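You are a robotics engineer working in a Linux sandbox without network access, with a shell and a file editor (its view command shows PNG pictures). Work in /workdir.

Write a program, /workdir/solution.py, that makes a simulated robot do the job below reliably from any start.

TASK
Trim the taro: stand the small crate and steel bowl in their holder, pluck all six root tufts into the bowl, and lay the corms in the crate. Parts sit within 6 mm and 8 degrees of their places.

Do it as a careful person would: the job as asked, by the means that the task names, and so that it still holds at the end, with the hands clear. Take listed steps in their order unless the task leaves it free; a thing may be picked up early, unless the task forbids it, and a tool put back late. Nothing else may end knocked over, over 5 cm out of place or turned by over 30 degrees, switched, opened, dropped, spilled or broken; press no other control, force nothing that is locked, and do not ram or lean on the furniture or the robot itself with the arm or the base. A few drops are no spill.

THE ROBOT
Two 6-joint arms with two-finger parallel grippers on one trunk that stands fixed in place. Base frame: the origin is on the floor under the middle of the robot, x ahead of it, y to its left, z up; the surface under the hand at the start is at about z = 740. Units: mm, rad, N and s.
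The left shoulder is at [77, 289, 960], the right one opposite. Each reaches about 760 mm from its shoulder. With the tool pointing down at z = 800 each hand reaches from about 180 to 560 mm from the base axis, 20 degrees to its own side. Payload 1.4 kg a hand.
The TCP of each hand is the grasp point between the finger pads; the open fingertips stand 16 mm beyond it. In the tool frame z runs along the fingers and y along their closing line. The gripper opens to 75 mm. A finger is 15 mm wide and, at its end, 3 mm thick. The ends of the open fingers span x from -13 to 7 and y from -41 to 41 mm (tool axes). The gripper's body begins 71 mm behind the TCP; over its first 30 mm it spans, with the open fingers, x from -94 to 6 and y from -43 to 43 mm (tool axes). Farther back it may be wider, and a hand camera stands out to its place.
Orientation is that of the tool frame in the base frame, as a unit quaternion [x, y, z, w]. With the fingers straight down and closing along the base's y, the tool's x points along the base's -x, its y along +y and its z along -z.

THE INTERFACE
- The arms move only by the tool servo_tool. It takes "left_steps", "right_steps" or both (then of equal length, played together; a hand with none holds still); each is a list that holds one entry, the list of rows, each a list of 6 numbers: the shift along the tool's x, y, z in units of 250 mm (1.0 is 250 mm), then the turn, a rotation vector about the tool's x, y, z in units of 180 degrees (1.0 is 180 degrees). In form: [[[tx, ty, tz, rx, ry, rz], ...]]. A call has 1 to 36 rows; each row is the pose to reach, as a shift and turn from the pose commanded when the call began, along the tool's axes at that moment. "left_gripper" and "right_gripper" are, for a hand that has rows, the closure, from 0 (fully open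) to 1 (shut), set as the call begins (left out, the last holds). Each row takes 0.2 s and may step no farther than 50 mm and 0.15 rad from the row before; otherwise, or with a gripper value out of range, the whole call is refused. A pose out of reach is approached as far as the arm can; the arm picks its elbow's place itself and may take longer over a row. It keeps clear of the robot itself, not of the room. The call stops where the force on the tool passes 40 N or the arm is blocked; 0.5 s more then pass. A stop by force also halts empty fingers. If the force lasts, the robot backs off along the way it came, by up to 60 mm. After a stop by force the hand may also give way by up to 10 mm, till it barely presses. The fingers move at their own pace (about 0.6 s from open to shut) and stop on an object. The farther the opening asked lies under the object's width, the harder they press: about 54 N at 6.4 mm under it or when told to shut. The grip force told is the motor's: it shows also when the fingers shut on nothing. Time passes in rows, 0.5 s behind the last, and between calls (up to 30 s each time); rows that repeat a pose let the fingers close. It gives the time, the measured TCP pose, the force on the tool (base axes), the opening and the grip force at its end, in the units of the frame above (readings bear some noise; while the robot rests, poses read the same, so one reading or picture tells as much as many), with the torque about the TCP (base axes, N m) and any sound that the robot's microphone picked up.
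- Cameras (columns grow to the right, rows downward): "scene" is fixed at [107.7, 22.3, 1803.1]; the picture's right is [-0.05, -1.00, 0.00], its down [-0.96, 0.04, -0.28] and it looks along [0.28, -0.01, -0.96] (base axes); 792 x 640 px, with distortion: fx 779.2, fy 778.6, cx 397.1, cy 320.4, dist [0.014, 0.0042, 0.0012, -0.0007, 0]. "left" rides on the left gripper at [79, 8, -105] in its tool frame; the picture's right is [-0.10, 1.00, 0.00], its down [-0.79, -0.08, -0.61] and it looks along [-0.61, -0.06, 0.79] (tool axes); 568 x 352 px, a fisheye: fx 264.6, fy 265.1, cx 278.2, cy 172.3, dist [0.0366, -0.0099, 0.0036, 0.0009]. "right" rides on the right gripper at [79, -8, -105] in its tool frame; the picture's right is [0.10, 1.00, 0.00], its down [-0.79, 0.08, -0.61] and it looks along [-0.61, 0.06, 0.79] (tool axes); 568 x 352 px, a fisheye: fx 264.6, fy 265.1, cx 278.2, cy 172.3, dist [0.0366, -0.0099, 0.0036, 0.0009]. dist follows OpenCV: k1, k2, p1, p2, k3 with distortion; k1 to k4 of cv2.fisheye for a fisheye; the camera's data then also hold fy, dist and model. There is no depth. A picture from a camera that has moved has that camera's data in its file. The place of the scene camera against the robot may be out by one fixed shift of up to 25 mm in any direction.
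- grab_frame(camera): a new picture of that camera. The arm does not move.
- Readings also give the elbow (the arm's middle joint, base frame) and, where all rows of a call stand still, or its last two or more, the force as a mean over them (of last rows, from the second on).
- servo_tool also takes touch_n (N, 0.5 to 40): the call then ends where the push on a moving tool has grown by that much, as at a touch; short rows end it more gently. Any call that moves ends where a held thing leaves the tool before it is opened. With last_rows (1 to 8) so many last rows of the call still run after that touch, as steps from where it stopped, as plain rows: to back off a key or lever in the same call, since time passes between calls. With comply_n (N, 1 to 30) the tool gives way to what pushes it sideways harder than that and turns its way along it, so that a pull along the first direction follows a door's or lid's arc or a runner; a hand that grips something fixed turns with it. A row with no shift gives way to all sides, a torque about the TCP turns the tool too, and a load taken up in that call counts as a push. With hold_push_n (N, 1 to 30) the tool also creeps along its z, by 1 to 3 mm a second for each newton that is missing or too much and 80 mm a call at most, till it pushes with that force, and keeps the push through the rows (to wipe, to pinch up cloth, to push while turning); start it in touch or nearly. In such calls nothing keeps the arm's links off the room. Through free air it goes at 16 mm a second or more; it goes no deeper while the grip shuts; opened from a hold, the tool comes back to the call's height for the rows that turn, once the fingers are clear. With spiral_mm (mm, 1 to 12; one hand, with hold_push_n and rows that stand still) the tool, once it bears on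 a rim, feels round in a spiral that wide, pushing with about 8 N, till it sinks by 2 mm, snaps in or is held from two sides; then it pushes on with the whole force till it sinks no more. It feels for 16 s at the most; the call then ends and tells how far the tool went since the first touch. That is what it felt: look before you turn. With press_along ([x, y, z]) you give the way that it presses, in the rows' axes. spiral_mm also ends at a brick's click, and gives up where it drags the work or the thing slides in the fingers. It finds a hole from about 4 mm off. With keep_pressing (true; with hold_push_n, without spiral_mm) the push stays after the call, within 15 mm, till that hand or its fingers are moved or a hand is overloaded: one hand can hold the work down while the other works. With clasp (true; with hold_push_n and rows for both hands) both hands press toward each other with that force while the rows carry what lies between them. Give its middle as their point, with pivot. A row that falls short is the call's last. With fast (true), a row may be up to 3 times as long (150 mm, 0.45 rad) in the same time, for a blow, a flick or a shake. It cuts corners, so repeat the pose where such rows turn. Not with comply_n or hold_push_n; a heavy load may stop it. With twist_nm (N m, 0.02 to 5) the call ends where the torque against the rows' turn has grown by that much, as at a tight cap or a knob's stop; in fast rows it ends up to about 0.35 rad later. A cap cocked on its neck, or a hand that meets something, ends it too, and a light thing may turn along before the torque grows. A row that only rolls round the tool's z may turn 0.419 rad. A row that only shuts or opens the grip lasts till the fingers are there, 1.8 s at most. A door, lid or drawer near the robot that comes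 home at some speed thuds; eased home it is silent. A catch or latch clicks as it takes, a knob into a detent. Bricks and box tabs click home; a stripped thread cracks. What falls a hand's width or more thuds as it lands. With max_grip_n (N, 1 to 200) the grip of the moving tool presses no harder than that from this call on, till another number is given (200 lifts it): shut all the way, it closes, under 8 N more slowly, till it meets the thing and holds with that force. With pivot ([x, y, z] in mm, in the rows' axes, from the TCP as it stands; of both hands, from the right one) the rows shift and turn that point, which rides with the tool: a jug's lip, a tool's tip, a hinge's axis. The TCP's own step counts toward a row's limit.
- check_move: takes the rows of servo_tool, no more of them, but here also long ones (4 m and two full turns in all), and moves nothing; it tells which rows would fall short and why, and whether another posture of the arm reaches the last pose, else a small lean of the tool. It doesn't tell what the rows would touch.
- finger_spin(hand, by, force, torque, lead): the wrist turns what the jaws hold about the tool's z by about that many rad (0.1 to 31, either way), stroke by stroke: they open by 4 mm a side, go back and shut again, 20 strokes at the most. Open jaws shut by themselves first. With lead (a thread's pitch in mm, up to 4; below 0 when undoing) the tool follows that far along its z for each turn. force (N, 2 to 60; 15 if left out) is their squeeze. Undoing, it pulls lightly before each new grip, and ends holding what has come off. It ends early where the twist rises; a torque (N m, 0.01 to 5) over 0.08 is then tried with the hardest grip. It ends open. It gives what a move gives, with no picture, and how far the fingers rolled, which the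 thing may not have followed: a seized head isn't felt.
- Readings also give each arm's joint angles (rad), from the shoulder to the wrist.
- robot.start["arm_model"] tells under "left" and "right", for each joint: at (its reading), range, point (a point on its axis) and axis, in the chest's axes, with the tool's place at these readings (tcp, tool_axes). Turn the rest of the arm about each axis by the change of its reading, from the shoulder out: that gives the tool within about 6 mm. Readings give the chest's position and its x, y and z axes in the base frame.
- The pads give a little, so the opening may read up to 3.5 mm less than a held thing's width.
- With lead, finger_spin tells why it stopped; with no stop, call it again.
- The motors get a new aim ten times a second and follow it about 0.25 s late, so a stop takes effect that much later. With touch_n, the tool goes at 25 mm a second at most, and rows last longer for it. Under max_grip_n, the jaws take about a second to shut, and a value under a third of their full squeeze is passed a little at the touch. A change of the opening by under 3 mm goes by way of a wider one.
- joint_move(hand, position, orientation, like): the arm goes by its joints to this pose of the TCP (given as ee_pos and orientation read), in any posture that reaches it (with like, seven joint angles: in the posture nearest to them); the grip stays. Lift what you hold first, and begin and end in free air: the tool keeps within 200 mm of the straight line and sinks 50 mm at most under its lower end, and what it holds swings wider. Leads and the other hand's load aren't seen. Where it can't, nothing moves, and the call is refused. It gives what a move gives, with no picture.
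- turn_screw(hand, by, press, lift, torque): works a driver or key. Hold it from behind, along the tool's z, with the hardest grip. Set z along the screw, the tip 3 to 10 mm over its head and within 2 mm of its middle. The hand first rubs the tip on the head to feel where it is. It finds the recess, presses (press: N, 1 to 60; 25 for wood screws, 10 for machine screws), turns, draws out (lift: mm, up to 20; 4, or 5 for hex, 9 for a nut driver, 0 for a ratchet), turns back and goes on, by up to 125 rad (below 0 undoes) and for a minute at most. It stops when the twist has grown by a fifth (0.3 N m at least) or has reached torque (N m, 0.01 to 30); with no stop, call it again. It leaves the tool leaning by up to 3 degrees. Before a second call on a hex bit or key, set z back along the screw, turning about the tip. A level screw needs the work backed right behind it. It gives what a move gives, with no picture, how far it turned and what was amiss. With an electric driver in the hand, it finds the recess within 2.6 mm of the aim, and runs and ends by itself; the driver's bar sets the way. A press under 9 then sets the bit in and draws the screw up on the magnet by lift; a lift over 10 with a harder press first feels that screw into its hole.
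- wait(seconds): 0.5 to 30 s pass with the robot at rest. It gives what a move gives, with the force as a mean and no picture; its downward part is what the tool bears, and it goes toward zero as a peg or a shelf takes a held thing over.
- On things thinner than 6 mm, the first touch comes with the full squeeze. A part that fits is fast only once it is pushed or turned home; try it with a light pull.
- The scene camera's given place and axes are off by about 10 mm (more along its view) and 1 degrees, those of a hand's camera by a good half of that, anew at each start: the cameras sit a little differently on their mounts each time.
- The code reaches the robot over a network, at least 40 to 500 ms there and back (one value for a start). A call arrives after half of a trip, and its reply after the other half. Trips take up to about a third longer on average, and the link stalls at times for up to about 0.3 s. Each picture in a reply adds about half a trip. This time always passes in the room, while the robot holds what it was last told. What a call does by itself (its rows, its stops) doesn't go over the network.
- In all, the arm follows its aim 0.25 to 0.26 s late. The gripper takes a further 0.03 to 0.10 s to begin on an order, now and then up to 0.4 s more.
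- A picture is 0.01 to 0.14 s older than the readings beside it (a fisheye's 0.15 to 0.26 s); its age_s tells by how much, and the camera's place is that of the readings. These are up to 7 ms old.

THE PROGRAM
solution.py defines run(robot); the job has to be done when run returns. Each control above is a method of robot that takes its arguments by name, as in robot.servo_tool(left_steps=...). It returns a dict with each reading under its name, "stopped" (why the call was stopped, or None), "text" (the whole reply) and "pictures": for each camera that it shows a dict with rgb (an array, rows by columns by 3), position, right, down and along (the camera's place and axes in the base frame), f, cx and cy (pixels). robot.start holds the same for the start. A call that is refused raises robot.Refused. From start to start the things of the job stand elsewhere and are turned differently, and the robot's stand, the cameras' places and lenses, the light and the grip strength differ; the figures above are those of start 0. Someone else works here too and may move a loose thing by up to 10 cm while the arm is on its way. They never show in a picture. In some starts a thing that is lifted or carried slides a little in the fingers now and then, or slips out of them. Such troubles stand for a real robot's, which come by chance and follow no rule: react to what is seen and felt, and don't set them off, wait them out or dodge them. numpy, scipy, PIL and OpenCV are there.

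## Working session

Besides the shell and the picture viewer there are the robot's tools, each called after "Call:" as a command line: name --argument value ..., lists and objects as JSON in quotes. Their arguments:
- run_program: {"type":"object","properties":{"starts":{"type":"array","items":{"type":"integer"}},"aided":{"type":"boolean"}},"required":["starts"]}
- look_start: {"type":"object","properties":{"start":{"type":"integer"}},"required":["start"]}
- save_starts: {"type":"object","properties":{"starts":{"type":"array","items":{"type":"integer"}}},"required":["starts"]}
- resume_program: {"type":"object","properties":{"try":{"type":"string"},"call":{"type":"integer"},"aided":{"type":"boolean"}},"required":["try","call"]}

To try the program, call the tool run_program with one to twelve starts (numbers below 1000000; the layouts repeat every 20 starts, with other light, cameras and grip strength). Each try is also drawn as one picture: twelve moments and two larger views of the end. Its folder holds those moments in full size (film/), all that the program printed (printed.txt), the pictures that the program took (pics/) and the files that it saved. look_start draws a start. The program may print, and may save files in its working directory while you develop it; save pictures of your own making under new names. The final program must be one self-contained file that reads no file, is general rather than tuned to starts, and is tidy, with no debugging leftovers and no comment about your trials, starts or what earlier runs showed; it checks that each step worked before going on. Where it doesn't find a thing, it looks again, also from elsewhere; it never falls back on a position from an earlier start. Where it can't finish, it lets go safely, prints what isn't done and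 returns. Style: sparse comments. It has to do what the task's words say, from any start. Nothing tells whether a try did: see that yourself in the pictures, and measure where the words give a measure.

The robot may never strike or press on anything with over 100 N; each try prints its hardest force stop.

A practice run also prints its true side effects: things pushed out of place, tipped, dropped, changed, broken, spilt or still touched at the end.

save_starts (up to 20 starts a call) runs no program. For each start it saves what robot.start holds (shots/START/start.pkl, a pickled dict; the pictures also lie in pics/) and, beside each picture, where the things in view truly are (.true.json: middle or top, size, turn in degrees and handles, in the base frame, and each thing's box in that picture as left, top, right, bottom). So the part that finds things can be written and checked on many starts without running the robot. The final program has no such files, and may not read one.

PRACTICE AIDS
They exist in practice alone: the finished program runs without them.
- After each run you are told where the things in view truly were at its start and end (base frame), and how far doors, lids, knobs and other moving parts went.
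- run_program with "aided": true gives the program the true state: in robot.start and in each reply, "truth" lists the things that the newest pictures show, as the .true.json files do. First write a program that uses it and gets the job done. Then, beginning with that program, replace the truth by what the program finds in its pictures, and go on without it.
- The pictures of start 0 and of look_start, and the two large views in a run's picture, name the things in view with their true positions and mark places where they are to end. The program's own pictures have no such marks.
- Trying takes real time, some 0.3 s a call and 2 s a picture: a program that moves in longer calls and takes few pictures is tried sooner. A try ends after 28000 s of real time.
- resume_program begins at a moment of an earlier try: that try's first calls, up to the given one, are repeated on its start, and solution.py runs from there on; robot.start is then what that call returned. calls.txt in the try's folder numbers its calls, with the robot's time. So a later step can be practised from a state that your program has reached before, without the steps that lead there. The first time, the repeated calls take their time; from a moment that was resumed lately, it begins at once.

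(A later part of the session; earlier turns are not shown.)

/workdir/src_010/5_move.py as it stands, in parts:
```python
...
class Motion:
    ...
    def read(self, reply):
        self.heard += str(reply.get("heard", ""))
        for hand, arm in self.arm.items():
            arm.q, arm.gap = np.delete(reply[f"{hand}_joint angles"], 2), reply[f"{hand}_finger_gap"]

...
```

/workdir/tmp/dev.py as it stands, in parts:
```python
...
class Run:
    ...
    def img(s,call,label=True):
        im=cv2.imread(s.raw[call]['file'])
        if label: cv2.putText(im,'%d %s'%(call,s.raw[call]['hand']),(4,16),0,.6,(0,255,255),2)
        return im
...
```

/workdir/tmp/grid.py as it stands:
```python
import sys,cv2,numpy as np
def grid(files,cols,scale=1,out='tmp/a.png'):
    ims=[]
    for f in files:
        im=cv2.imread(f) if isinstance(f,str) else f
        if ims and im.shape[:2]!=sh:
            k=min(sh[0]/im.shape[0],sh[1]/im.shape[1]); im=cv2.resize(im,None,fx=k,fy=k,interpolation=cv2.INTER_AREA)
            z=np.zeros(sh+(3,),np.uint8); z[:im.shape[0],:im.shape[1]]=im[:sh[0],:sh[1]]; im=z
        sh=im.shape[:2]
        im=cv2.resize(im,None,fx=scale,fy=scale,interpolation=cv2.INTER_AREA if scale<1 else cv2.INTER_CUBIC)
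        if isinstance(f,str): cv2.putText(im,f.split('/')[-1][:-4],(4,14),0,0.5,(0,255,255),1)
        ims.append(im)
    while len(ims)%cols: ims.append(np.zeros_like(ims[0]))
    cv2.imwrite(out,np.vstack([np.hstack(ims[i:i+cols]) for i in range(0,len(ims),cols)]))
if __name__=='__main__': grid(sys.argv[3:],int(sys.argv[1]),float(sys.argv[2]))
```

```bash
cd /workdir; cat src/2_view.py
```

```text
# ---------------------------------------------------------------- pictures

def nominal_mount(hand):
    s = SIDE[hand]
    right, along = unit([-0.098 * s, 0.995, 0.0]), unit([-0.608, -0.06 * s, 0.7915])
    down = unit(np.cross(along, right))
    return pose([79, 8 * s, -105], np.column_stack([np.cross(down, along), down, along]))


def hidden(P):
    """Which points, given in a hand camera's frame, lie outside its picture or behind the open fingers."""
    u, v = np.moveaxis(unit(P[..., :2]) * np.arctan2(norm(P[..., :2]), P[..., 2])[..., None], -1, 0)
    return (np.abs(u) > 0.85) | (v < -0.6) | (v > 0.3) | ((v > -0.19) & (np.abs(u) > 0.2))


def sample(image, uv):
    flat = np.asarray(uv, np.float32).reshape(-1, 2)
    padded = np.pad(flat, ((0, -len(flat) % 512 + 512), (0, 0))).reshape(-1, 512, 2)
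    return cv2.remap(image, padded, None, cv2.INTER_LINEAR).ravel()[:len(flat)].reshape(uv.shape[:-1])


def blur(image, sigma):
    return cv2.GaussianBlur(np.asarray(image, np.float32), (0, 0), sigma)


class View:
    """A picture of a hand's fisheye camera; T is the camera's pose."""

    def __init__(self, picture, hand, posture, gap, gain):
        self.hand, self.posture, self.gap = hand, posture, gap
        self.rgb = np.ascontiguousarray(picture["rgb"])
        self.f = np.array([picture["f"], picture.get("fy", picture["f"])], float)
        self.c = np.array([picture["cx"], picture["cy"]], float)
        self.k = np.asarray(picture["dist"], float)
        self.T = np.eye(4)
        self.clear = np.ones(self.rgb.shape[:2], np.float32)
        self.develop(gain)

    def develop(self, gain):
        red, green, blue = cv2.split(blur(self.rgb * gain, 0.7))
        self.blue, self.grey, self.chroma = blue, (red + green + blue) / 3, blue - red
        self.blueness = self.chroma / (blue + red + 20)
        self.lip = self.chroma - self.grey
        self.brown = ((self.blueness < -0.12) & (red > 1.08 * green) & (red < 2.2 * green)).astype(np.float32)

    @cached_property
    def roots(self):
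        """From 0 to 1, how much each pixel looks like a tuft: brownish and full of fine detail."""
        light, disc = np.log(blur(self.rgb[..., :2].mean(-1), 0.5) + 12), cv2.getStructuringElement(cv2.MORPH_ELLIPSE, (5, 5))
        detail = blur(cv2.morphologyEx(light, cv2.MORPH_CLOSE, disc) - cv2.morphologyEx(light, cv2.MORPH_OPEN, disc), 1.0)
        return np.clip((detail - 0.06) / 0.12, 0, 1) * np.clip(8 * blur(self.brown, 3.0), 0, 1)

    def pixels(self, P):
        r = np.hypot(P[..., 0], P[..., 1]) + 1e-9
        t = np.arctan2(r, P[..., 2])
        s, k = np.minimum(t * t, 2.0), self.k
        t = t * (1 + s * (k[0] + s * (k[1] + s * (k[2] + s * k[3]))))
        return P[..., :2] * (t / r)[..., None] * self.f + self.c

    def project(self, P):
        return self.pixels((np.asarray(P, float) - self.eye) @ self.T[:3, :3])

    def rays(self, uv):
        want = (np.asarray(uv, float) - self.c) / self.f
        m = want
        for _ in range(5):
            t = norm(m)[..., None] + 1e-9
            d = np.concatenate([m * np.sin(t) / t, np.cos(t)], -1)
            m = m + want - (self.pixels(d) - self.c) / self.f
        return d @ self.T[:3, :3].T

    def on_plane(self, uv, z):
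        d = self.rays(uv)
        return self.eye + d * ((z - self.eye[2]) / np.minimum(d[..., 2], -1e-3))[..., None]

    @property
    def eye(self):
        return self.T[:3, 3]

    def scale(self, p):
        """Pixels per millimetre at a point."""
        return self.f[0] / norm(np.asarray(p) - self.eye)

    def shows(self, p, radius):
        """Share of a ball that the picture shows."""
        a = np.linspace(0, 2 * np.pi, 12, endpoint=False)
        ring = np.c_[np.cos(a), np.sin(a)] * radius * self.scale(p)
        return sample(self.clear, self.project(p) + np.vstack([ring, ring / 2])).mean()

    def mask_robot(self, mount, centres, radii):
        """Marks the lens's rim, the own gripper and the given spheres as hidden."""
        rows, columns = np.indices(self.grey.shape)
        clear = (np.hypot(columns - self.c[0], rows - self.c[1]) < 1.1 * self.f[0]).astype(np.uint8)
        body = np.column_stack(combos([-94, 8], np.linspace(-45, 45, 7), [-66, -110]))
        slices = [f for z in ((16, 3), (3, -13), (-13, -32), (-32, -45, -58, -68)) for f in finger_points(self.gap, z)]
        for part in slices + [body]:
            uv = self.pixels(apply(inv(mount), part)).round().astype(np.int32)
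            cv2.fillConvexPoly(clear, cv2.convexHull(uv), 0)
        for uv, r, d in zip(self.project(centres), radii + 5, norm(centres - self.eye)):
            if d > r and np.abs(uv).max() < 900:
                cv2.circle(clear, (int(uv[0]), int(uv[1])), int(1.1 * self.f[0] * np.arcsin(r / d)), 0, -1)
        self.clear = cv2.erode(clear, np.ones((5, 5), np.uint8)).astype(np.float32)


def steel_on_table(view, side):
    inner = (side(view.blueness, -2) + side(view.blueness, -3)) / 2
    outer = (side(view.blueness, 2) + side(view.blueness, 3)) / 2
    fits = (np.abs(inner) < 0.16) & (outer - inner > 0.15) & (outer > 0.12) & (side(view.grey, -3) > 70)
    return view.chroma, 8, fits & (side(view.clear, -3) * side(view.clear, 3) > 0.99)


def finger_on_light(view, side):
    inner, outer = side(view.blue, -2), side(view.blue, 3)
    return view.blue, 15, (inner < 115) & (outer > 115) & (outer - inner > 50)


def find_edges(view, uv, normals, reach, kind):
    """Searches along normals for edges of a kind; gives their offsets in pixels and where it found one."""
    steps = np.arange(-reach - 4, reach + 5)
    at = uv[:, None] + steps[None, :, None] * normals[:, None]
    profiles = {}

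    def side(image, offset):
        if id(image) not in profiles:
            profiles[id(image)] = sample(image, at)
        return profiles[id(image)][:, 4 + offset:len(steps) - 4 + offset]

    signal, least, fits = kind(view, side)
    slope = {o: side(signal, o + 1) - side(signal, o - 1) for o in range(-2, 3)}
    peak = fits & (slope[0] >= slope[-1]) & (slope[0] >= slope[1])
    score = np.where(peak, slope[0] * (1 - 0.3 * np.abs(steps[4:-4]) / reach), 0)
    rows, best = np.arange(len(uv)), score.argmax(1)
    weights = np.maximum([slope[o][rows, best] for o in slope], 0) + 1e-6
    return steps[best + 4] + np.arange(-2, 3) @ weights / weights.sum(0), score[rows, best] > least


def match_outline(view, T, outline, reach, kind):
    """Model points (placed by T in the camera's frame) that have an edge near, with those edges."""
    P, along, outward = outline
    uv = view.pixels(apply(T, P))
    normals = unit(view.pixels(apply(T, P + along)) - uv)[:, ::-1] * [-1, 1]
    normals *= np.sign(((view.pixels(apply(T, P + outward)) - uv) * normals).sum(1))[:, None]
    offsets, found = find_edges(view, uv, normals, reach, kind)
    return P[found], (uv + offsets[:, None] * normals)[found], normals[found], (sample(view.clear, uv) > 0.5).sum()


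def fit_outline(views, place, outline, kind, cov, reaches, grain=lambda view: 1.0):
    """Fits x (a small shift and turn, and the edges' bias) to the edges in some views.

    place(view, x) is the model's pose in the camera's frame, outline(view, T) its edge points,
    and grain(view) the pixels in one unit of the reaches and the bias.
    Gives x, the share of the outline that lies on edges, and the weighted equations [J | r].
    """
    x, prior = np.zeros(7), np.linalg.inv(cov)
    nudges = np.diag([0.1, 0.1, 0.1, 1e-3, 1e-3, 1e-3, 0.1])
    for reach in reaches:
        matches = [match_outline(v, place(v, x), outline(v, place(v, x)), int(np.ceil(reach * grain(v))), kind) for v in views]

        def misfit(x):
            return np.concatenate([((v.pixels(apply(place(v, x), P)) - edges) * normals).sum(1) / grain(v) + x[6]
                                   for v, (P, edges, normals, _) in zip(views, matches)])

        for tolerance in np.array([1.0, 0.7, 0.5, 0.5]) * max(reach / 3, 0.8):
            r = misfit(x)
            J = np.column_stack([(misfit(x + d) - r) / d.max() for d in nudges])
            w = 1 / (1 + (r / tolerance) ** 2) / (2.5 * tolerance)
            A = J * w[:, None]
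            x = x - np.linalg.solve(A.T @ A + prior, A.T @ (r * w) + prior @ x)
    r = misfit(x)
    return x, (np.abs(r) < 1.5).sum() / max(sum(m[3] for m in matches), 30), np.c_[A, r * w]


def spread(shift_mm, turn_rad, bias=0.4):
    return np.diag(np.r_[np.broadcast_to(shift_mm, 3), np.broadcast_to(turn_rad, 3), bias] ** 2)


def segment(a, b, outward, spacing=5.0):
    a, b = np.asarray(a, float), np.asarray(b, float)
    P = np.linspace(a, b, int(norm(b - a) / spacing) + 2)[1:-1]
    return np.array([P, np.tile(unit(b - a), (len(P), 1)), np.tile(outward, (len(P), 1))])


def box_outline(size, eye):
    """Silhouette of a box that stands on its origin."""
    middle, parts = UP * size[2] / 2, [np.zeros((3, 0, 3))]
    for i, j, k in ((0, 1, 2), (1, 2, 0), (2, 0, 1)):
        for a, b in itertools.product(np.outer([-1, 1], np.eye(3)[i]), np.outer([-1, 1], np.eye(3)[j])):
            edge, half = middle + (a + b) * size / 2, np.eye(3)[k] * size / 2
            if ((eye - edge) @ a) * ((eye - edge) @ b) < 0:
                parts.append(segment(edge - half, edge + half, unit(a + b)))
    return np.concatenate(parts, 1)


def finger_outline(view, _):
    parts = []
    for s in (-1, 1):
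        z = np.arange(13, -43, -3.0)
        front, back, thick = finger_edges(z)
        draft = np.interp(-z, [-5, 10, 25, 45], [0, 0.7, 1.65, 2.25])
        for P, outward in ((np.c_[front, s * (view.gap / 2 + thick), z], s), (np.c_[back, s * (view.gap / 2 + draft), z], -s)):
            if outward == s or view.gap > 20:
                parts.append([P, unit(np.gradient(P, axis=0)), np.tile([0, outward, 0], (len(P), 1))])
        parts.append(np.tile(np.array([[7.5, s * (view.gap / 2 + 0.8), 16], [0, 1, 0], [1, 0, 0]])[:, None], (1, 3, 1)))
    return np.concatenate(parts, 1)


class Plan:
    """Maps of the table, seen from above and merged over several views."""
    CELL = 5.0

    def __init__(self, views):
        self.views, self.sights = views, {}
        self.x, self.y = np.meshgrid(np.arange(130, 1000, self.CELL), np.arange(-850, 850, self.CELL), indexing="ij")

    def layer(self, z, feature, known=lambda view: view.clear):
        """Mean of a feature on the plane at height z, steep views counting most; zero where none shows it."""
        total, weight = 0.0, 0.02
        for view in self.views:
            if (view, z) not in self.sights:
                P = np.dstack([self.x, self.y, np.full_like(self.x, z)])
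                self.sights[view, z] = view.project(P).astype(np.float32), ((view.eye[2] - z) / norm(P - view.eye)).clip(0, 1) ** 3
            uv, steep = self.sights[view, z]
            w = sample(known(view), uv) * steep
            total, weight = total + w * sample(np.asarray(feature(view), np.float32), uv), weight + w
        return (total / weight).astype(np.float32)

    def score(self, layer, points, yaw):
        """Mean of a layer over a pattern of points, for each place of the pattern."""
        cells = (apply(rz(yaw), points)[:, :2] / self.CELL).round().astype(int)
        r = np.abs(cells).max()
        kernel = np.zeros((2 * r + 1, 2 * r + 1), np.float32)
        np.add.at(kernel, tuple((cells + r).T), 1 / len(cells))
        return cv2.filter2D(layer, -1, kernel, borderType=cv2.BORDER_CONSTANT)

    def best(self, terms, yaws, allowed=True):
        """Pose on the table with the highest mean score over terms of (layer, points)."""
        found = []
        for yaw in yaws:
            score = np.where(allowed, sum(self.score(*term, yaw) for term in terms) / len(terms), -1)
            cell = np.unravel_index(score.argmax(), score.shape)
            found.append((score[cell], shift(self.x[cell], self.y[cell], TABLE_Z) @ rz(yaw)))
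        return max(found, key=lambda f: f[0])


def rectangle(size, grow=0.0, z=0.0):
    a, b = size[0] / 2 + grow, size[1] / 2 + grow
    corners = [[a, b, z], [-a, b, z], [-a, -b, z], [a, -b, z]]
    return np.vstack([np.linspace(p, q, int(norm(np.subtract(q, p)) / 7), endpoint=False)
                      for p, q in zip(corners, corners[1:] + corners[:1])])


def circle(radius, z=0.0, count=48):
    a = np.linspace(0, 2 * np.pi, count, endpoint=False)
    return np.c_[radius * np.cos(a), radius * np.sin(a), np.full(count, z)]


def is_table(view):
    return (view.blueness > 0.13) & (view.blue > 60)


def is_steel(view):
    return (np.abs(view.blueness + 0.02) < 0.14) & (view.grey > 60)


def signed(mask):
    return 2.0 * mask - 1


# ---------------------------------------------------------------- calibration

class Calibration:
    """Learns from views of the holder where it stands and how each arm differs from its readings.

    An arm's terms: its base's pose, joint offsets, camera mount, backlash, sag and edge bias.
    """
    MEAN = np.r_[np.zeros(18), -0.0028, np.full(5, -0.0008), 0, 0.001, 0.001, 0.009, 0.012, 0, 0]
    SIGMA = np.r_[[10] * 3, [0.02] * 3, [0.05] * 6, [2.5] * 3, [0.006] * 3, [0.0007] * 6,
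                  0.001, 0.001, 0.003, 0.005, 0.005, 0.005, 0.4]
    TERMS = {"left": slice(3, 34), "right": slice(34, 65)}
    NOISE = spread(0.7, 0.0018, 0.1)

    def __init__(self):
        self.mean = np.r_[np.zeros(3), self.MEAN, self.MEAN]
        self.sigma = np.r_[30, 30, 0.1, self.SIGMA, self.SIGMA]
        self.x, self.cov = self.mean.copy(), np.diag(self.sigma ** 2)
        self.mount = {hand: nominal_mount(hand) for hand in SIDE}
        self.gain = {hand: np.ones(3) for hand in SIDE}
        self.holder_guess, self.table_edge, self.sightings = None, None, []

    def holder(self, x=None):
        x = self.x if x is None else x
        return self.holder_guess @ shift(x[0], x[1], 0) @ rz(x[2])

    def camera(self, hand, posture, x=None):
        p = (self.x if x is None else x)[self.TERMS[hand]]
        q, push, torque = posture
        base = shift(shoulder(hand)) @ twist(p[:6]) @ shift(-shoulder(hand))
        return base @ fk(hand, q + p[6:12] + p[18:24] * push + p[24:30] * torque) @ self.mount[hand] @ twist(p[12:18])

    def tool(self, hand, posture):
        return self.camera(hand, posture) @ inv(self.mount[hand])

    def offset(self, hand, q, push=0.0):
        """What the joints must read beyond q for the tool to truly stand at fk(q)."""
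        offset, torque = np.zeros(6), gravity_torque(hand, q)
        T = goal = fk(hand, q)
        for _ in range(4):
            T = T @ inv(self.tool(hand, (ik(hand, T)[0], push, torque))) @ goal
            offset = ik(hand, T)[0] - q
        return offset

    def fit_fingers(self, hand, views):
        """Sets the camera's place on the hand from where it sees the fingers."""
        fits = []
        for view in views:
            view.clear.fill(1)
        for start in nominal_mount(hand) @ shift(*combos([-8, 0, 8], [-8, 0, 8], [-12, 0, 12])):
            x, share, _ = fit_outline(views, lambda v, x: inv(start @ twist(x)), finger_outline, finger_on_light,
                                      spread([4, 4, 8], 0.009, 0.3), (22, 14, 8, 5, 3, 3))
            fits.append((share, start @ twist(x)))
        self.mount[hand] = max(fits, key=lambda fit: fit[0])[1]
        note('fingers',hand,'%.2f'%max(f[0] for f in fits),untwist(inv(nominal_mount(hand))@self.mount[hand])[:3]) #dev
        for view in views:
            view.mask_robot(self.mount[hand], *view.beside)

    def find_holder(self, views):
        plan = Plan(views)
        steel = plan.layer(TABLE_Z, lambda v: 1.0 * is_steel(v) - is_table(v))
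        inside = np.vstack([rectangle(PLATE, -g) for g in (20, 40, 60)])
        score, T = plan.best([(steel, inside), (-steel, rectangle(PLATE, 20))], np.radians(np.arange(-30, 31, 3)))
        if score > 0.4:
            self.holder_guess = T
        return score > 0.4

    def balance(self, hand, views):
        """Sets the camera's colours so that the holder looks grey."""
        colours = []
        for view in views:
            uv = view.project(apply(self.holder(), rectangle(PLATE, -55)))
            steel = sample(view.clear * is_steel(view), uv) > 0.9
            colours += list(np.column_stack([sample(c, uv) for c in cv2.split(blur(view.rgb, 1))])[steel])
        if len(colours) > 30:
            self.gain[hand] = 1 / np.median(colours / np.mean(colours, 1, keepdims=True), 0)
        for view in views:
            view.develop(self.gain[hand])

    def landmarks(self, _, T):
        parts = [box_outline(PLATE, inv(T)[:3, 3])]
        if self.table_edge is not None:
            parts.append(segment(*self.table_edge, [1.0, 0, 0], 12.0))
        return np.concatenate(parts, 1)

    def find_table_edge(self, views):
        """Adds the table's near edge, where its steel trim meets the top, to the landmarks."""
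        points = []
        for view in views:
            T = inv(view.T) @ self.holder()
            for x in range(-340, -170, 40):
                edges = match_outline(view, T, segment([x, -500, 0], [x, 500, 0], [1.0, 0, 0], 20), 25, steel_on_table)[1]
                points.append(apply(inv(self.holder()), view.on_plane(edges, TABLE_Z)))
        x, y, _ = np.vstack(points).T
        near = np.abs(x - np.median(x)) < 10
        if near.sum() > 100:
            a, b = least_squares(lambda p: p[0] + p[1] * y[near] - x[near], [np.median(x), 0], loss="cauchy", f_scale=0.5).x
            self.table_edge = [a - 550 * b, -550, 0], [a + 550 * b, 550, 0]

    def deviation(self, hand, posture, seen, x):
        T = inv(seen) @ inv(self.holder(x)) @ self.camera(hand, posture, x)
        return np.r_[untwist(T), x[self.TERMS[hand]][-1]]

    def linearise(self, hand, posture, seen):
        at, J = self.deviation(hand, posture, seen, self.x), np.zeros((7, len(self.x)))
        for i in [0, 1, 2, *range(len(self.x))[self.TERMS[hand]]]:
            step = np.eye(len(self.x))[i] * 1e-4
            J[:, i] = (self.deviation(hand, posture, seen, self.x + step) - at) / 1e-4
        return J, at - J @ self.x

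    def locate(self, view, learn=True):
        """Sets the view's pose from its posture and the landmarks in it."""
        hand = view.hand
        guess = inv(self.holder()) @ self.camera(hand, view.posture)
        J, _ = self.linearise(hand, view.posture, guess)
        cov = J @ self.cov @ J.T + self.NOISE * 2
        blur_px = np.sqrt(np.trace(cov[3:6, 3:6])) * view.f[0] + np.sqrt(np.trace(cov[:3, :3]))
        reaches = [r for r in (36, 24, 14, 8) if r < 2.5 * blur_px] + [5, 3, 3]
        x, share, equations = fit_outline([view], lambda v, x: inv(guess @ twist(x)), self.landmarks,
                                          steel_on_table, cov, reaches)
        view.T = self.holder() @ guess @ twist(x)
        if learn and len(equations) > 40:
            R = np.linalg.qr(equations, mode="r")[:7]
            A, c = R[:, :7], R[:, 7] - R[:, 6] * x[6]
            white = np.linalg.inv(np.linalg.cholesky(np.eye(7) + A @ self.NOISE @ A.T))
            self.sightings.append({"at": (hand, view.posture, guess @ twist(x)), "A": white @ A, "c": white @ c})
            self.solve()
        return share

    def solve(self):
        for _ in range(3):
            H = np.diag(self.sigma ** -2.0)
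            g = H @ self.mean
            for s in self.sightings:
                if "J" not in s or len(self.sightings) <= 16:
                    J, at = self.linearise(*s["at"])
                    s["J"], s["r"] = s["A"] @ J, s["A"] @ at + s["c"]
                misfit = ((s["J"] @ self.x + s["r"]) ** 2).sum()
                w = 1 / (1 + misfit / 40) if s.setdefault("rounds", 0) else 1.0
                s["rounds"] += 1
                H, g = H + w * s["J"].T @ s["J"], g - w * s["J"].T @ s["r"]
            self.cov = np.linalg.inv(H)
            self.x = self.cov @ g

    def learn(self, views):
        """Learns from the first views and fixes the holder's place; False if the views do not agree."""
        for hand in SIDE:
            own = [view for view in views if view.hand == hand]
            self.fit_fingers(hand, own)
            self.balance(hand, own)
        for view in views:
            self.locate(view)
        shares = [self.locate(view, learn=False) for view in views]
        self.find_table_edge(views)
        self.mean[:3], self.sigma[:3] = self.x[:3], [0.01, 0.01, 1e-4]
        note('learnt share %.2f'%np.median(shares),[self.x[t][12:15] for t in self.TERMS.values()]) #dev
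        return np.median(shares) > 0.3 and all(norm(self.x[terms][12:15]) < 5.5 for terms in self.TERMS.values())
```

```bash
cd /workdir; cat tmp/dev.py | head -60; cat tmp/surv.py; echo ----; awk -F'[][ ]' '$2>=150 && $2<=215' runs/012_start36/dev.txt | cut -c1-200
```

```text
import pickle,sys,json,glob,time,os
for f in sorted(glob.glob('/workdir/src/[1-8]_*.py')): exec(compile(open(f).read(),f,'exec'))
sys.path.insert(0,'/workdir/tmp')
from grid import grid
np.set_printoptions(precision=2,suppress=True,linewidth=200)
class Run:
    def __init__(s,run):
        s.dir=run=run if '/' in run else '/workdir/runs/'+run; s.D=D=pickle.load(open(run+'/log.pkl','rb')); s.log=D['log']
        s.cal=Calibration(); vars(s.cal).update(D['cal'])
        files=sorted((f for f in glob.glob(run+'/pics/*.png') if 'scene' not in f and '/000_' not in f),key=lambda f:int(os.path.basename(f).split('_')[0]))
        s.raw={d['call']:dict(d,file=f) for d,f in zip(D['views'],files)}; s.calls=list(s.raw)
        t0=D['start'].get('truth')
        if t0:
            c=[t['centre'] for t in t0 if t['name']=='taro corm' and t['size'][0]==65]
            if c: s.W=s.cal.holder()@inv(shift(c[0][0]+170,c[0][1]-42,740))
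    def view(s,call,remask=False):
        d=s.raw[call]; rgb=cv2.imread(d['file'])[:,:,::-1]
        v=View(dict(rgb=rgb,f=d['f'][0],fy=d['f'][1],cx=d['c'][0],cy=d['c'][1],dist=d['k']),d['hand'],d['posture'],d['gap'],s.cal.gain[d['hand']])
        for k in('T','beside','call','truth','tool'): setattr(v,k,d[k])
        v.clear=np.unpackbits(d['clear'])[:v.grey.size].reshape(v.grey.shape).astype(np.float32)
        if remask: v.mask_robot(s.cal.mount[v.hand],*v.beside)
        return v
    def img(s,call,label=True):
        im=cv2.imread(s.raw[call]['file'])
        if label: cv2.putText(im,'%d %s'%(call,s.raw[call]['hand']),(4,16),0,.6,(0,255,255),2)
        return im
    def truth(s,v,name): return [dict(t,p=apply(s.W,t['centre']),a=np.radians(t['yaw'])+heading(s.W)) for t in v.truth if t['name']==name]
def dot(im,uv,c=(0,0,255),r=2):
    for u in np.atleast_2d(uv):
        if np.abs(u).max()<5000: cv2.circle(im,(int(round(u[0]*16)),int(round(u[1]*16))),int(r*16),c,1 if r>2 else -1,cv2.LINE_AA,4)
exec(open('/workdir/tmp/dev.py').read())
note=lambda *a:None
class J(Job):
    def __init__(j,R,seated):
        j.plan=plan=Planner(); j.cal=R.cal; H=R.cal.holder(); plan.things+=[Holder(H)]; j.card=None; j.in_bowl=np.zeros((0,3)); j.plucks=0; j.seated=set(); j.crate=j.bowl=None
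        if seated: j.seated={Crate,Bowl}; j.crate=Crate(H@shift(FRAME_AT)); j.bowl=Bowl(H@shift(RING_AT))
def report(j,R,vs):
    tc={t['size'][0]:t['p'] for v in vs for t in R.truth(v,'taro corm')}
    print('  corms',len(j.corms),'err',cdist([c.at for c in j.corms],list(tc.values())).min(1).round(0),'tufts on',sum(c.tuft is not None for c in j.corms),'loose',[t.at.round() for t in j.plan.of_kind(Tuft)],'bowl',len(j.in_bowl))
for n in sys.argv[1:]:
    R=Run(n); L=[int(l.split()[0][1:]) for l in open(R.dir+'/dev.txt') if '] survey' in l]; print(n,L)
    vs=[R.view(c) for c in R.calls if c<=L[0]]; j=J(R,False); t=time.time(); j.note_things(Survey(vs,R.cal.holder()),[]); report(j,R,vs); card=j.card
    for c in L[1:3]:
        vs=[R.view(k) for k in [k for k in R.calls if k<=c][-9:]]; j=J(R,True); j.card=card
        inside=corms_in(vs[-3],j.crate)+corms_in(vs[-1],j.bowl); j.in_bowl=tufts_in(vs[-1],j.bowl); nb=len(j.in_bowl)
        j.in_bowl=j.in_bowl[:-1]
        j.note_things(Survey(vs[:-2]+vs[-1:],R.cal.holder()),inside); report(j,R,vs)
----
[150 333s]   seated? share 0.73 aside 1.6 raised 0.9 lean 0.6 askew 0.0
[150 333s]     truth err bowl [-0.2  0.6 -0.1] yaw -15 tilt 0
[150 333s] STEP 0 6 6
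[153 343s]   refit corm 1 share 0.62 [-3.03  2.21 -0.01]
[153 343s]   tuft score 0.56
[153 343s]     truth err corm [-1.9  3.9  1.9] yaw -25 tilt 22 tuft [ 2.  -2.3  4.4] yaw -25 tilt 22
[155 346s]   refit corm 1 share 0.68 [ 0.05 -2.21 -0.03]
[155 346s]   refit corm 2 share 0.69 [-1.02 -6.48 -0.15]
[155 346s]   tuft score 0.58
[155 346s]     truth err corm [-2.9 -2.6  1.7] yaw 29 tilt 22 tuft [ 4.1 -2.1  4.3] yaw 29 tilt 22
[159 352s]     settle 2.0 -> 1.3 in 2
[160 354s]   shut right corm 39.8
[161 355s]   lay right cost 2.8 [-178.  -32.   21.] lean 9
[162 365s]     settle 1.8 -> 1.8 in 0
[166 370s]   refit corm 1 share 0.94 [ 0.95  5.29 -0.02]
[166 370s]   tuft score 0.57
[166 370s]     truth err corm [3.7 2.2 1. ] yaw 20 tilt 11 tuft [-1.6  3.4  5.1] yaw 21 tilt 11
[166 370s] STEP 0 6 6
[169 375s]   refit corm 1 share 0.72 [ 1.55  1.02 -0.11]
[169 375s]   tuft score 0.53
[169 375s]     truth err corm [2.2 2.2 1.9] yaw 21 tilt 22 tuft [-2.2  2.4  7.1] yaw 22 tilt 22
[171 379s]   refit corm 1 share 0.75 [ 1.08 -0.61  0.  ]
[171 379s]   refit corm 2 share 0.72 [ 0.13 -0.32 -0.21]
[171 379s]   tuft score 0.60
[171 379s]     truth err corm [2.3 1.9 1.7] yaw 21 tilt 22 tuft [-3.   1.6  2.1] yaw 22 tilt 22
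[174 384s]     settle 2.2 -> 1.2 in 2
[175 386s]   shut right corm 21.4
[176 387s]   meet cost 2.2 [400.   0. 910.] 1.4 1.5 1.5 -0.25 0.0 [ 0.28  0.66  2.37 -1.25  0.56  1.58]
[179 402s]   held share 1.00 [-0.71  2.59  1.8   0.    0.1  -0.07]
[179 402s]     truth err corm [ 3.1 -2.8 -1.7] yaw -26 tilt 84 tuft [-3.8 -4.6 -4.7] yaw -26 tilt 84
[180 404s]     settle 1.3 -> 1.3 in 0
[181 409s]   shut left corm 43.2
[182 412s]   parted 5
[183 415s]   parted 8
[183 415s] SETBACK the tuft does not come off
[187 424s]   lay right cost 3.1 [-178.  -32.   21.] lean 17
[188 431s]     settle 1.1 -> 1.1 in 0
[192 436s]   refit corm 1 share 0.72 [7.   4.56 0.02]
[192 436s]   tuft score 0.66
[192 436s]     truth err corm [2.3 4.3 2. ] yaw 53 tilt 22 tuft [-9.2 -0.5  7.8] yaw 58 tilt 22
[210 478s]   vessel crate share 0.92 [569.62 105.66 742.63]
[210 478s]   vessel bowl share 0.60 [ 569.21 -100.7   743.45]
[210 478s] survey [('crate', [571.0, 104.0, 743.0], False, 0), ('bowl', [570.0, -101.0, 743.0], False, 0), ('corm', [446.0, 249.0, 760.0], True, False), ('corm', [403.0, 65.0, 760.0], True, False), ('
[210 478s] STEP 0 6 6
[212 483s]   refit corm 1 share 0.68 [1.45 4.63 0.08]
[212 483s]   tuft score 0.72
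[212 483s]     truth err corm [5.4 5.6 1.7] yaw 72 tilt 22 tuft [ 1.2 -5.1  7.8] yaw 77 tilt 22
[214 487s]   refit corm 1 share 0.65 [-0.98 -4.15  0.  ]
[214 487s]   refit corm 2 share 0.62 [-0.29 -4.62 -0.23]
[214 487s]   tuft score 0.68
[214 487s]     truth err corm [5.1 1.  1.4] yaw 30 tilt 22 tuft [ 0.5 -1.7  0.5] yaw 35 tilt 22
[215 489s]     settle 1.3 -> 1.3 in 0
```

```bash
cd /workdir; grep -n -B6 -A3 "FAULT drop" runs/012_start35/dev.txt | cut -c1-200 | head -50; grep -h "meet cost" runs/011_*/dev.txt | cut -c1-70 | awk '{print $5,$6,$7,$8,$9}' | head -50 | column -c 200
```

```text
12-[42 110s]   wall grip crate cost 2.2 True lean 12
13-[44 115s]   refit crate 1 share 0.98 [1.86 0.65 0.81]
14-[44 115s]   refit crate 2 share 0.79 [ 1.1   0.05 -1.31]
15-[44 115s]     truth err crate [ 1.5  0.1 -3.1] yaw -0 tilt 0
16-[46 118s]     settle 2.3 -> 1.7 in 1
17-[47 119s]   shut left crate 5.6
18:[49 122s] FAULT drop crate left [453.65 288.26 791.66]
19-[52 128s] SETBACK the crate slipped from the left hand
20-[66 154s]   vessel crate share 0.96 [450.18 293.01 738.09]
21-[66 154s]   vessel bowl share 0.95 [ 455.14 -461.09  739.71]
--
161-[254 574s]   refit corm 2 share 0.86 [-0.97 -0.9  -0.29]
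162-[254 574s]   tuft score 0.65
163-[254 574s]     truth err corm [2.2 0.4 0.6] yaw 3 tilt 28 tuft [ 1.5 -1.1 -1.1] yaw 3 tilt 28
164-[256 578s]     settle 1.7 -> 0.8 in 1
165-[257 579s]   shut right corm 25.1
166-[258 580s]   meet cost 2.6 [280. -80. 875.] 1.9 1.5 -2.0 -0.25 0.0 [ 0.62  0.43  2.31 -0.33  0.69  1.36]
167:[259 587s] FAULT drop tufted right [ 205.83 -113.28  881.39]
168-[260 588s] SOUND heard thud
169-[262 592s] SETBACK the corm slipped from the right hand
170-[280 630s] SOUND heard thud, thud
--
194-[310 709s]   held share 0.93 [-4.74  0.2   1.81  0.   -0.12  0.13]
195-[310 709s]     truth err corm [-1.7  0.6  0.5] yaw -6 tilt 87 tuft [-4.5 -0.1  2.5] yaw -6 tilt 87
196-[311 711s]     settle 1.5 -> 1.5 in 0
197-[312 717s]   shut left corm 45.9
198-[313 719s] SOUND heard pop
199-[313 719s]   parted 49
200:[314 724s] FAULT drop tuft right [ 498.23 -104.06  878.98]
201-[317 730s] SETBACK the tuft slipped from the right hand
202-[319 735s]   lay left cost 4.3 [-178.  -98.   21.] lean 26
203-[320 742s]     settle 0.6 -> 0.6 in 0bash: column: command not found
```

```bash
cd /workdir; awk -F'[][ ]' '$2>=215 && $2<=232' runs/012_start36/dev.txt | cut -c1-170; cat > tmp/t1.py <<'E'
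exec(open('/workdir/tmp/dev.py').read())
note=lambda *a:None
R=Run('012_start36')
for i in range(177,186):
    n,kw,rep=R.log[i-1]
    if n!='servo_tool': continue
    print(i,{k:np.round(rep[k],1).tolist() for k in rep if any(s in k for s in('ft_force','gap','ee_pos'))},rep['stopped'])
    print('    ',[(t['name'][:5],np.round(t['centre']).tolist()) for t in (rep.get('truth') or []) if t['centre'][2]>800])
E
python tmp/t1.py; grep -h parted runs/0{09,10,11,12}_*/dev.txt | awk '{print int($4/5)*5}' | sort -n | uniq -c | tr '\n' ';'
```

```text
[215 489s]     settle 1.3 -> 1.3 in 0
[216 490s]   shut right corm 44.7
[217 492s]   lay right cost 3.5 [-178.  -32.   21.] lean 17
[218 494s]     settle 2.3 -> 2.3 in 0
[222 499s]   refit corm 1 share 0.62 [0.13 7.73 0.03]
[222 499s]   tuft score 0.56
[222 499s]     truth err corm [3.7 2.1 3. ] yaw 33 tilt 46 tuft [ -5.4 -29.6  17.1] yaw 37 tilt 46
[222 499s] STEP 0 6 6
[225 504s]   refit corm 1 share 0.57 [ 1.31  1.3  -0.01]
[225 504s]   tuft score 0.62
[225 504s]     truth err corm [5.  3.4 3. ] yaw 41 tilt 46 tuft [ 2.6 -7.5 15.3] yaw 45 tilt 46
[227 508s]   refit corm 1 share 0.65 [-2.82 -0.59 -0.03]
[227 508s]   refit corm 2 share 0.62 [-2.26 -1.14 -0.21]
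[227 508s]   tuft score 0.60
[227 508s]     truth err corm [2.8 2.3 2.8] yaw 39 tilt 46 tuft [-1.1 -2.4  5.5] yaw 43 tilt 46
[231 514s]     settle 2.3 -> 1.8 in 2
[232 515s]   shut right corm 23.1
177 {'left_ee_pos': [243.9, 402.1, 985.3], 'left_ft_force': [1.0, -0.1, -0.1], 'left_finger_gap': 75.0, 'right_ee_pos': [390.3, 2.9, 919.8], 'right_ft_force': [-1.6, -1.3, -0.1], 'right_finger_gap': 21.4} None
     [('taro ', [391.0, 42.0, 904.0]), ('root ', [406.0, 15.0, 912.0]), ('leafl', [803.0, 127.0, 873.0])]
178 {'left_ee_pos': [387.8, 88.1, 907.4], 'left_ft_force': [-0.1, 0.6, 1.7], 'left_finger_gap': 75.0, 'right_ee_pos': [390.7, 2.7, 919.7], 'right_ft_force': [-1.4, -1.0, 0.7], 'right_finger_gap': 21.4} None
     [('taro ', [392.0, 42.0, 905.0]), ('root ', [406.0, 15.0, 912.0]), ('leafl', [803.0, 127.0, 873.0])]
180 {'left_ee_pos': [402.5, 33.5, 899.4], 'left_ft_force': [-2.6, 0.7, 2.0], 'left_finger_gap': 75.0, 'right_ee_pos': [390.8, 2.7, 919.7], 'right_ft_force': [-1.6, -0.6, 0.1], 'right_finger_gap': 21.4} None
     [('taro ', [392.0, 42.0, 905.0]), ('root ', [406.0, 15.0, 912.0]), ('leafl', [803.0, 127.0, 873.0])]
181 {'left_ee_pos': [403.4, 32.7, 899.1], 'left_ft_force': [-1.0, 0.8, 1.5], 'left_finger_gap': 43.2, 'right_ee_pos': [390.7, 2.5, 917.5], 'right_ft_force': [-0.9, -0.3, 0.1], 'right_finger_gap': 21.4} None
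     [('taro ', [393.0, 42.0, 904.0]), ('root ', [406.0, 14.0, 909.0]), ('leafl', [803.0, 127.0, 873.0])]
182 {'left_ee_pos': [398.8, 35.3, 901.9], 'left_ft_force': [2.5, -14.1, -1.1], 'left_finger_gap': 42.5, 'right_ee_pos': [385.9, -1.5, 920.5], 'right_ft_force': [1.9, 17.0, -4.5], 'right_finger_gap': 21.4} None
     [('taro ', [386.0, 41.0, 907.0]), ('root ', [400.0, 13.0, 912.0]), ('leafl', [803.0, 127.0, 873.0])]
183 {'left_ee_pos': [393.5, 35.7, 901.9], 'left_ft_force': [3.2, -23.1, -1.0], 'left_finger_gap': 42.0, 'right_ee_pos': [381.0, -4.5, 920.1], 'right_ft_force': [-1.7, 26.2, -3.6], 'right_finger_gap': 21.4} None
     [('taro ', [380.0, 40.0, 907.0]), ('root ', [393.0, 12.0, 912.0]), ('leafl', [803.0, 127.0, 873.0])]
184 {'left_ee_pos': [400.8, 65.8, 900.1], 'left_ft_force': [2.2, 0.4, -0.3], 'left_finger_gap': 51.0, 'right_ee_pos': [404.6, -47.0, 921.9], 'right_ft_force': [2.6, 1.4, -1.8], 'right_finger_gap': 21.6} None
     [('taro ', [412.0, -9.0, 909.0]), ('root ', [423.0, -38.0, 915.0]), ('leafl', [803.0, 127.0, 873.0])]
185 {'left_ee_pos': [383.8, 87.9, 907.1], 'left_ft_force': [-0.4, -1.1, -0.8], 'left_finger_gap': 51.0, 'right_ee_pos': [404.2, -46.9, 922.0], 'right_ft_force': [1.7, -0.2, -1.6], 'right_finger_gap': 21.6} None
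     [('taro ', [411.0, -8.0, 909.0]), ('root ', [422.0, -38.0, 915.0]), ('leafl', [803.0, 127.0, 873.0])]
      1 0;      2 5;      1 25;      6 40;    136 45;      6 50;      1 55;      1 75;
```

```bash
cd /workdir; awk -F'[][ ]' '$2>=232 && $2<=250' runs/012_start36/dev.txt | cut -c1-150; grep -B5 -A4 -E "parted ([0-9]|2[5-9]|7[0-9])$" runs/0{09,10,11}_*/dev.txt runs/012_start3[0-578]/dev.txt | cut -c1-170; cat > tmp/t1.py <<'E'
exec(open('/workdir/tmp/dev.py').read())
note=lambda *a:None
R=Run('012_start36')
grid([R.img(c) for c in (169,171,179,192)],2,1.5)
E
python tmp/t1.py
```

```text
[232 515s]   shut right corm 23.1
[233 516s]   meet cost 2.0 [400. -80. 875.] 1.9 1.1333333333333333 2.0 0.0 0.3 [ 1.14  0.73  2.27 -1.31  2.43 -0.29]
[236 528s]   held share 0.62 [ 2.45  2.79 -2.33 -0.   -0.02 -0.01]
[236 528s]     truth err corm [ 5.1  0.2 -3.5] yaw -48 tilt 91 tuft [ 0.9 -2.9  2.5] yaw -52 tilt 91
[237 531s]     settle 1.6 -> 1.6 in 0
[238 532s]   shut left corm 40.1
[239 535s] SOUND heard pop
[239 535s]   parted 47
[243 546s]   tuft dropped 1 cost 4.2 [25.02 14.66 42.  ]
[243 546s]   lay left cost 5.8 [-178.  -32.   21.] lean 9
[246 561s]     settle 3.9 -> 2.2 in 1
[250 566s]   refit corm 1 share 0.73 [ 2.87  7.59 -0.  ]
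[250 566s]     truth err corm [-0.   2.1  1. ] yaw 18 tilt 176
runs/009_start16/dev.txt-[211 625s]   meet cost 1.8 [400.   0. 875.] 1.4 1.5 1.5 0.25 0.0 [ 0.28  0.68  2.3  -1.06  0.53  1.06]
runs/009_start16/dev.txt-[214 638s]   held share 1.00 [ 3.82  0.2  -0.32 -0.   -0.01 -0.13]
runs/009_start16/dev.txt-[214 638s]     truth err corm [ 1.7  0.2 -0.9] yaw -3 tilt 87 tuft [ 0.6  3.5 -0.8] yaw -3 tilt 87
runs/009_start16/dev.txt-[215 641s]     settle 2.3 -> 2.3 in 0
runs/009_start16/dev.txt-[216 643s]   shut left corm 41.0
runs/009_start16/dev.txt:[217 646s]   parted 4
runs/009_start16/dev.txt-[218 649s] SOUND heard pop
runs/009_start16/dev.txt:[218 649s]   parted 78
runs/009_start16/dev.txt-[222 661s]   tuft dropped 4 cost 2.1
runs/009_start16/dev.txt-[222 661s]   lay left cost 3.3 [-178.  144.   21.] lean 0
runs/009_start16/dev.txt-[224 673s]     settle 1.8 -> 1.8 in 0
runs/009_start16/dev.txt-[228 679s]   refit corm 1 share 1.00 [ 1.04  1.21 -0.11]
--
runs/011_start21/dev.txt-[211 592s]   held share 0.75 [ 4.98  0.31 -0.07  0.   -0.1   0.03]
runs/011_start21/dev.txt-[211 592s]     truth err corm [-0.6 -0.2 -0.6] yaw 16 tilt 94 tuft [0.4 2.9 1.1] yaw 16 tilt 95
runs/011_start21/dev.txt-[213 596s]     settle 2.9 -> 2.1 in 1
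runs/011_start21/dev.txt-[214 598s]   shut left corm 37.8
runs/011_start21/dev.txt-[215 601s] SOUND heard pop
runs/011_start21/dev.txt:[215 601s]   parted 27
runs/011_start21/dev.txt-[219 615s]   tuft dropped 4 cost 6.7 [-19.46 -21.35  49.63]
runs/011_start21/dev.txt-[219 615s]   lay left cost 4.9 [-156.  364.   21.] lean 17
runs/011_start21/dev.txt-[222 628s]     settle 3.0 -> 2.3 in 1
runs/011_start21/dev.txt-[226 634s]   refit corm 1 share 0.66 [ 4.54 -2.23  0.01]
```

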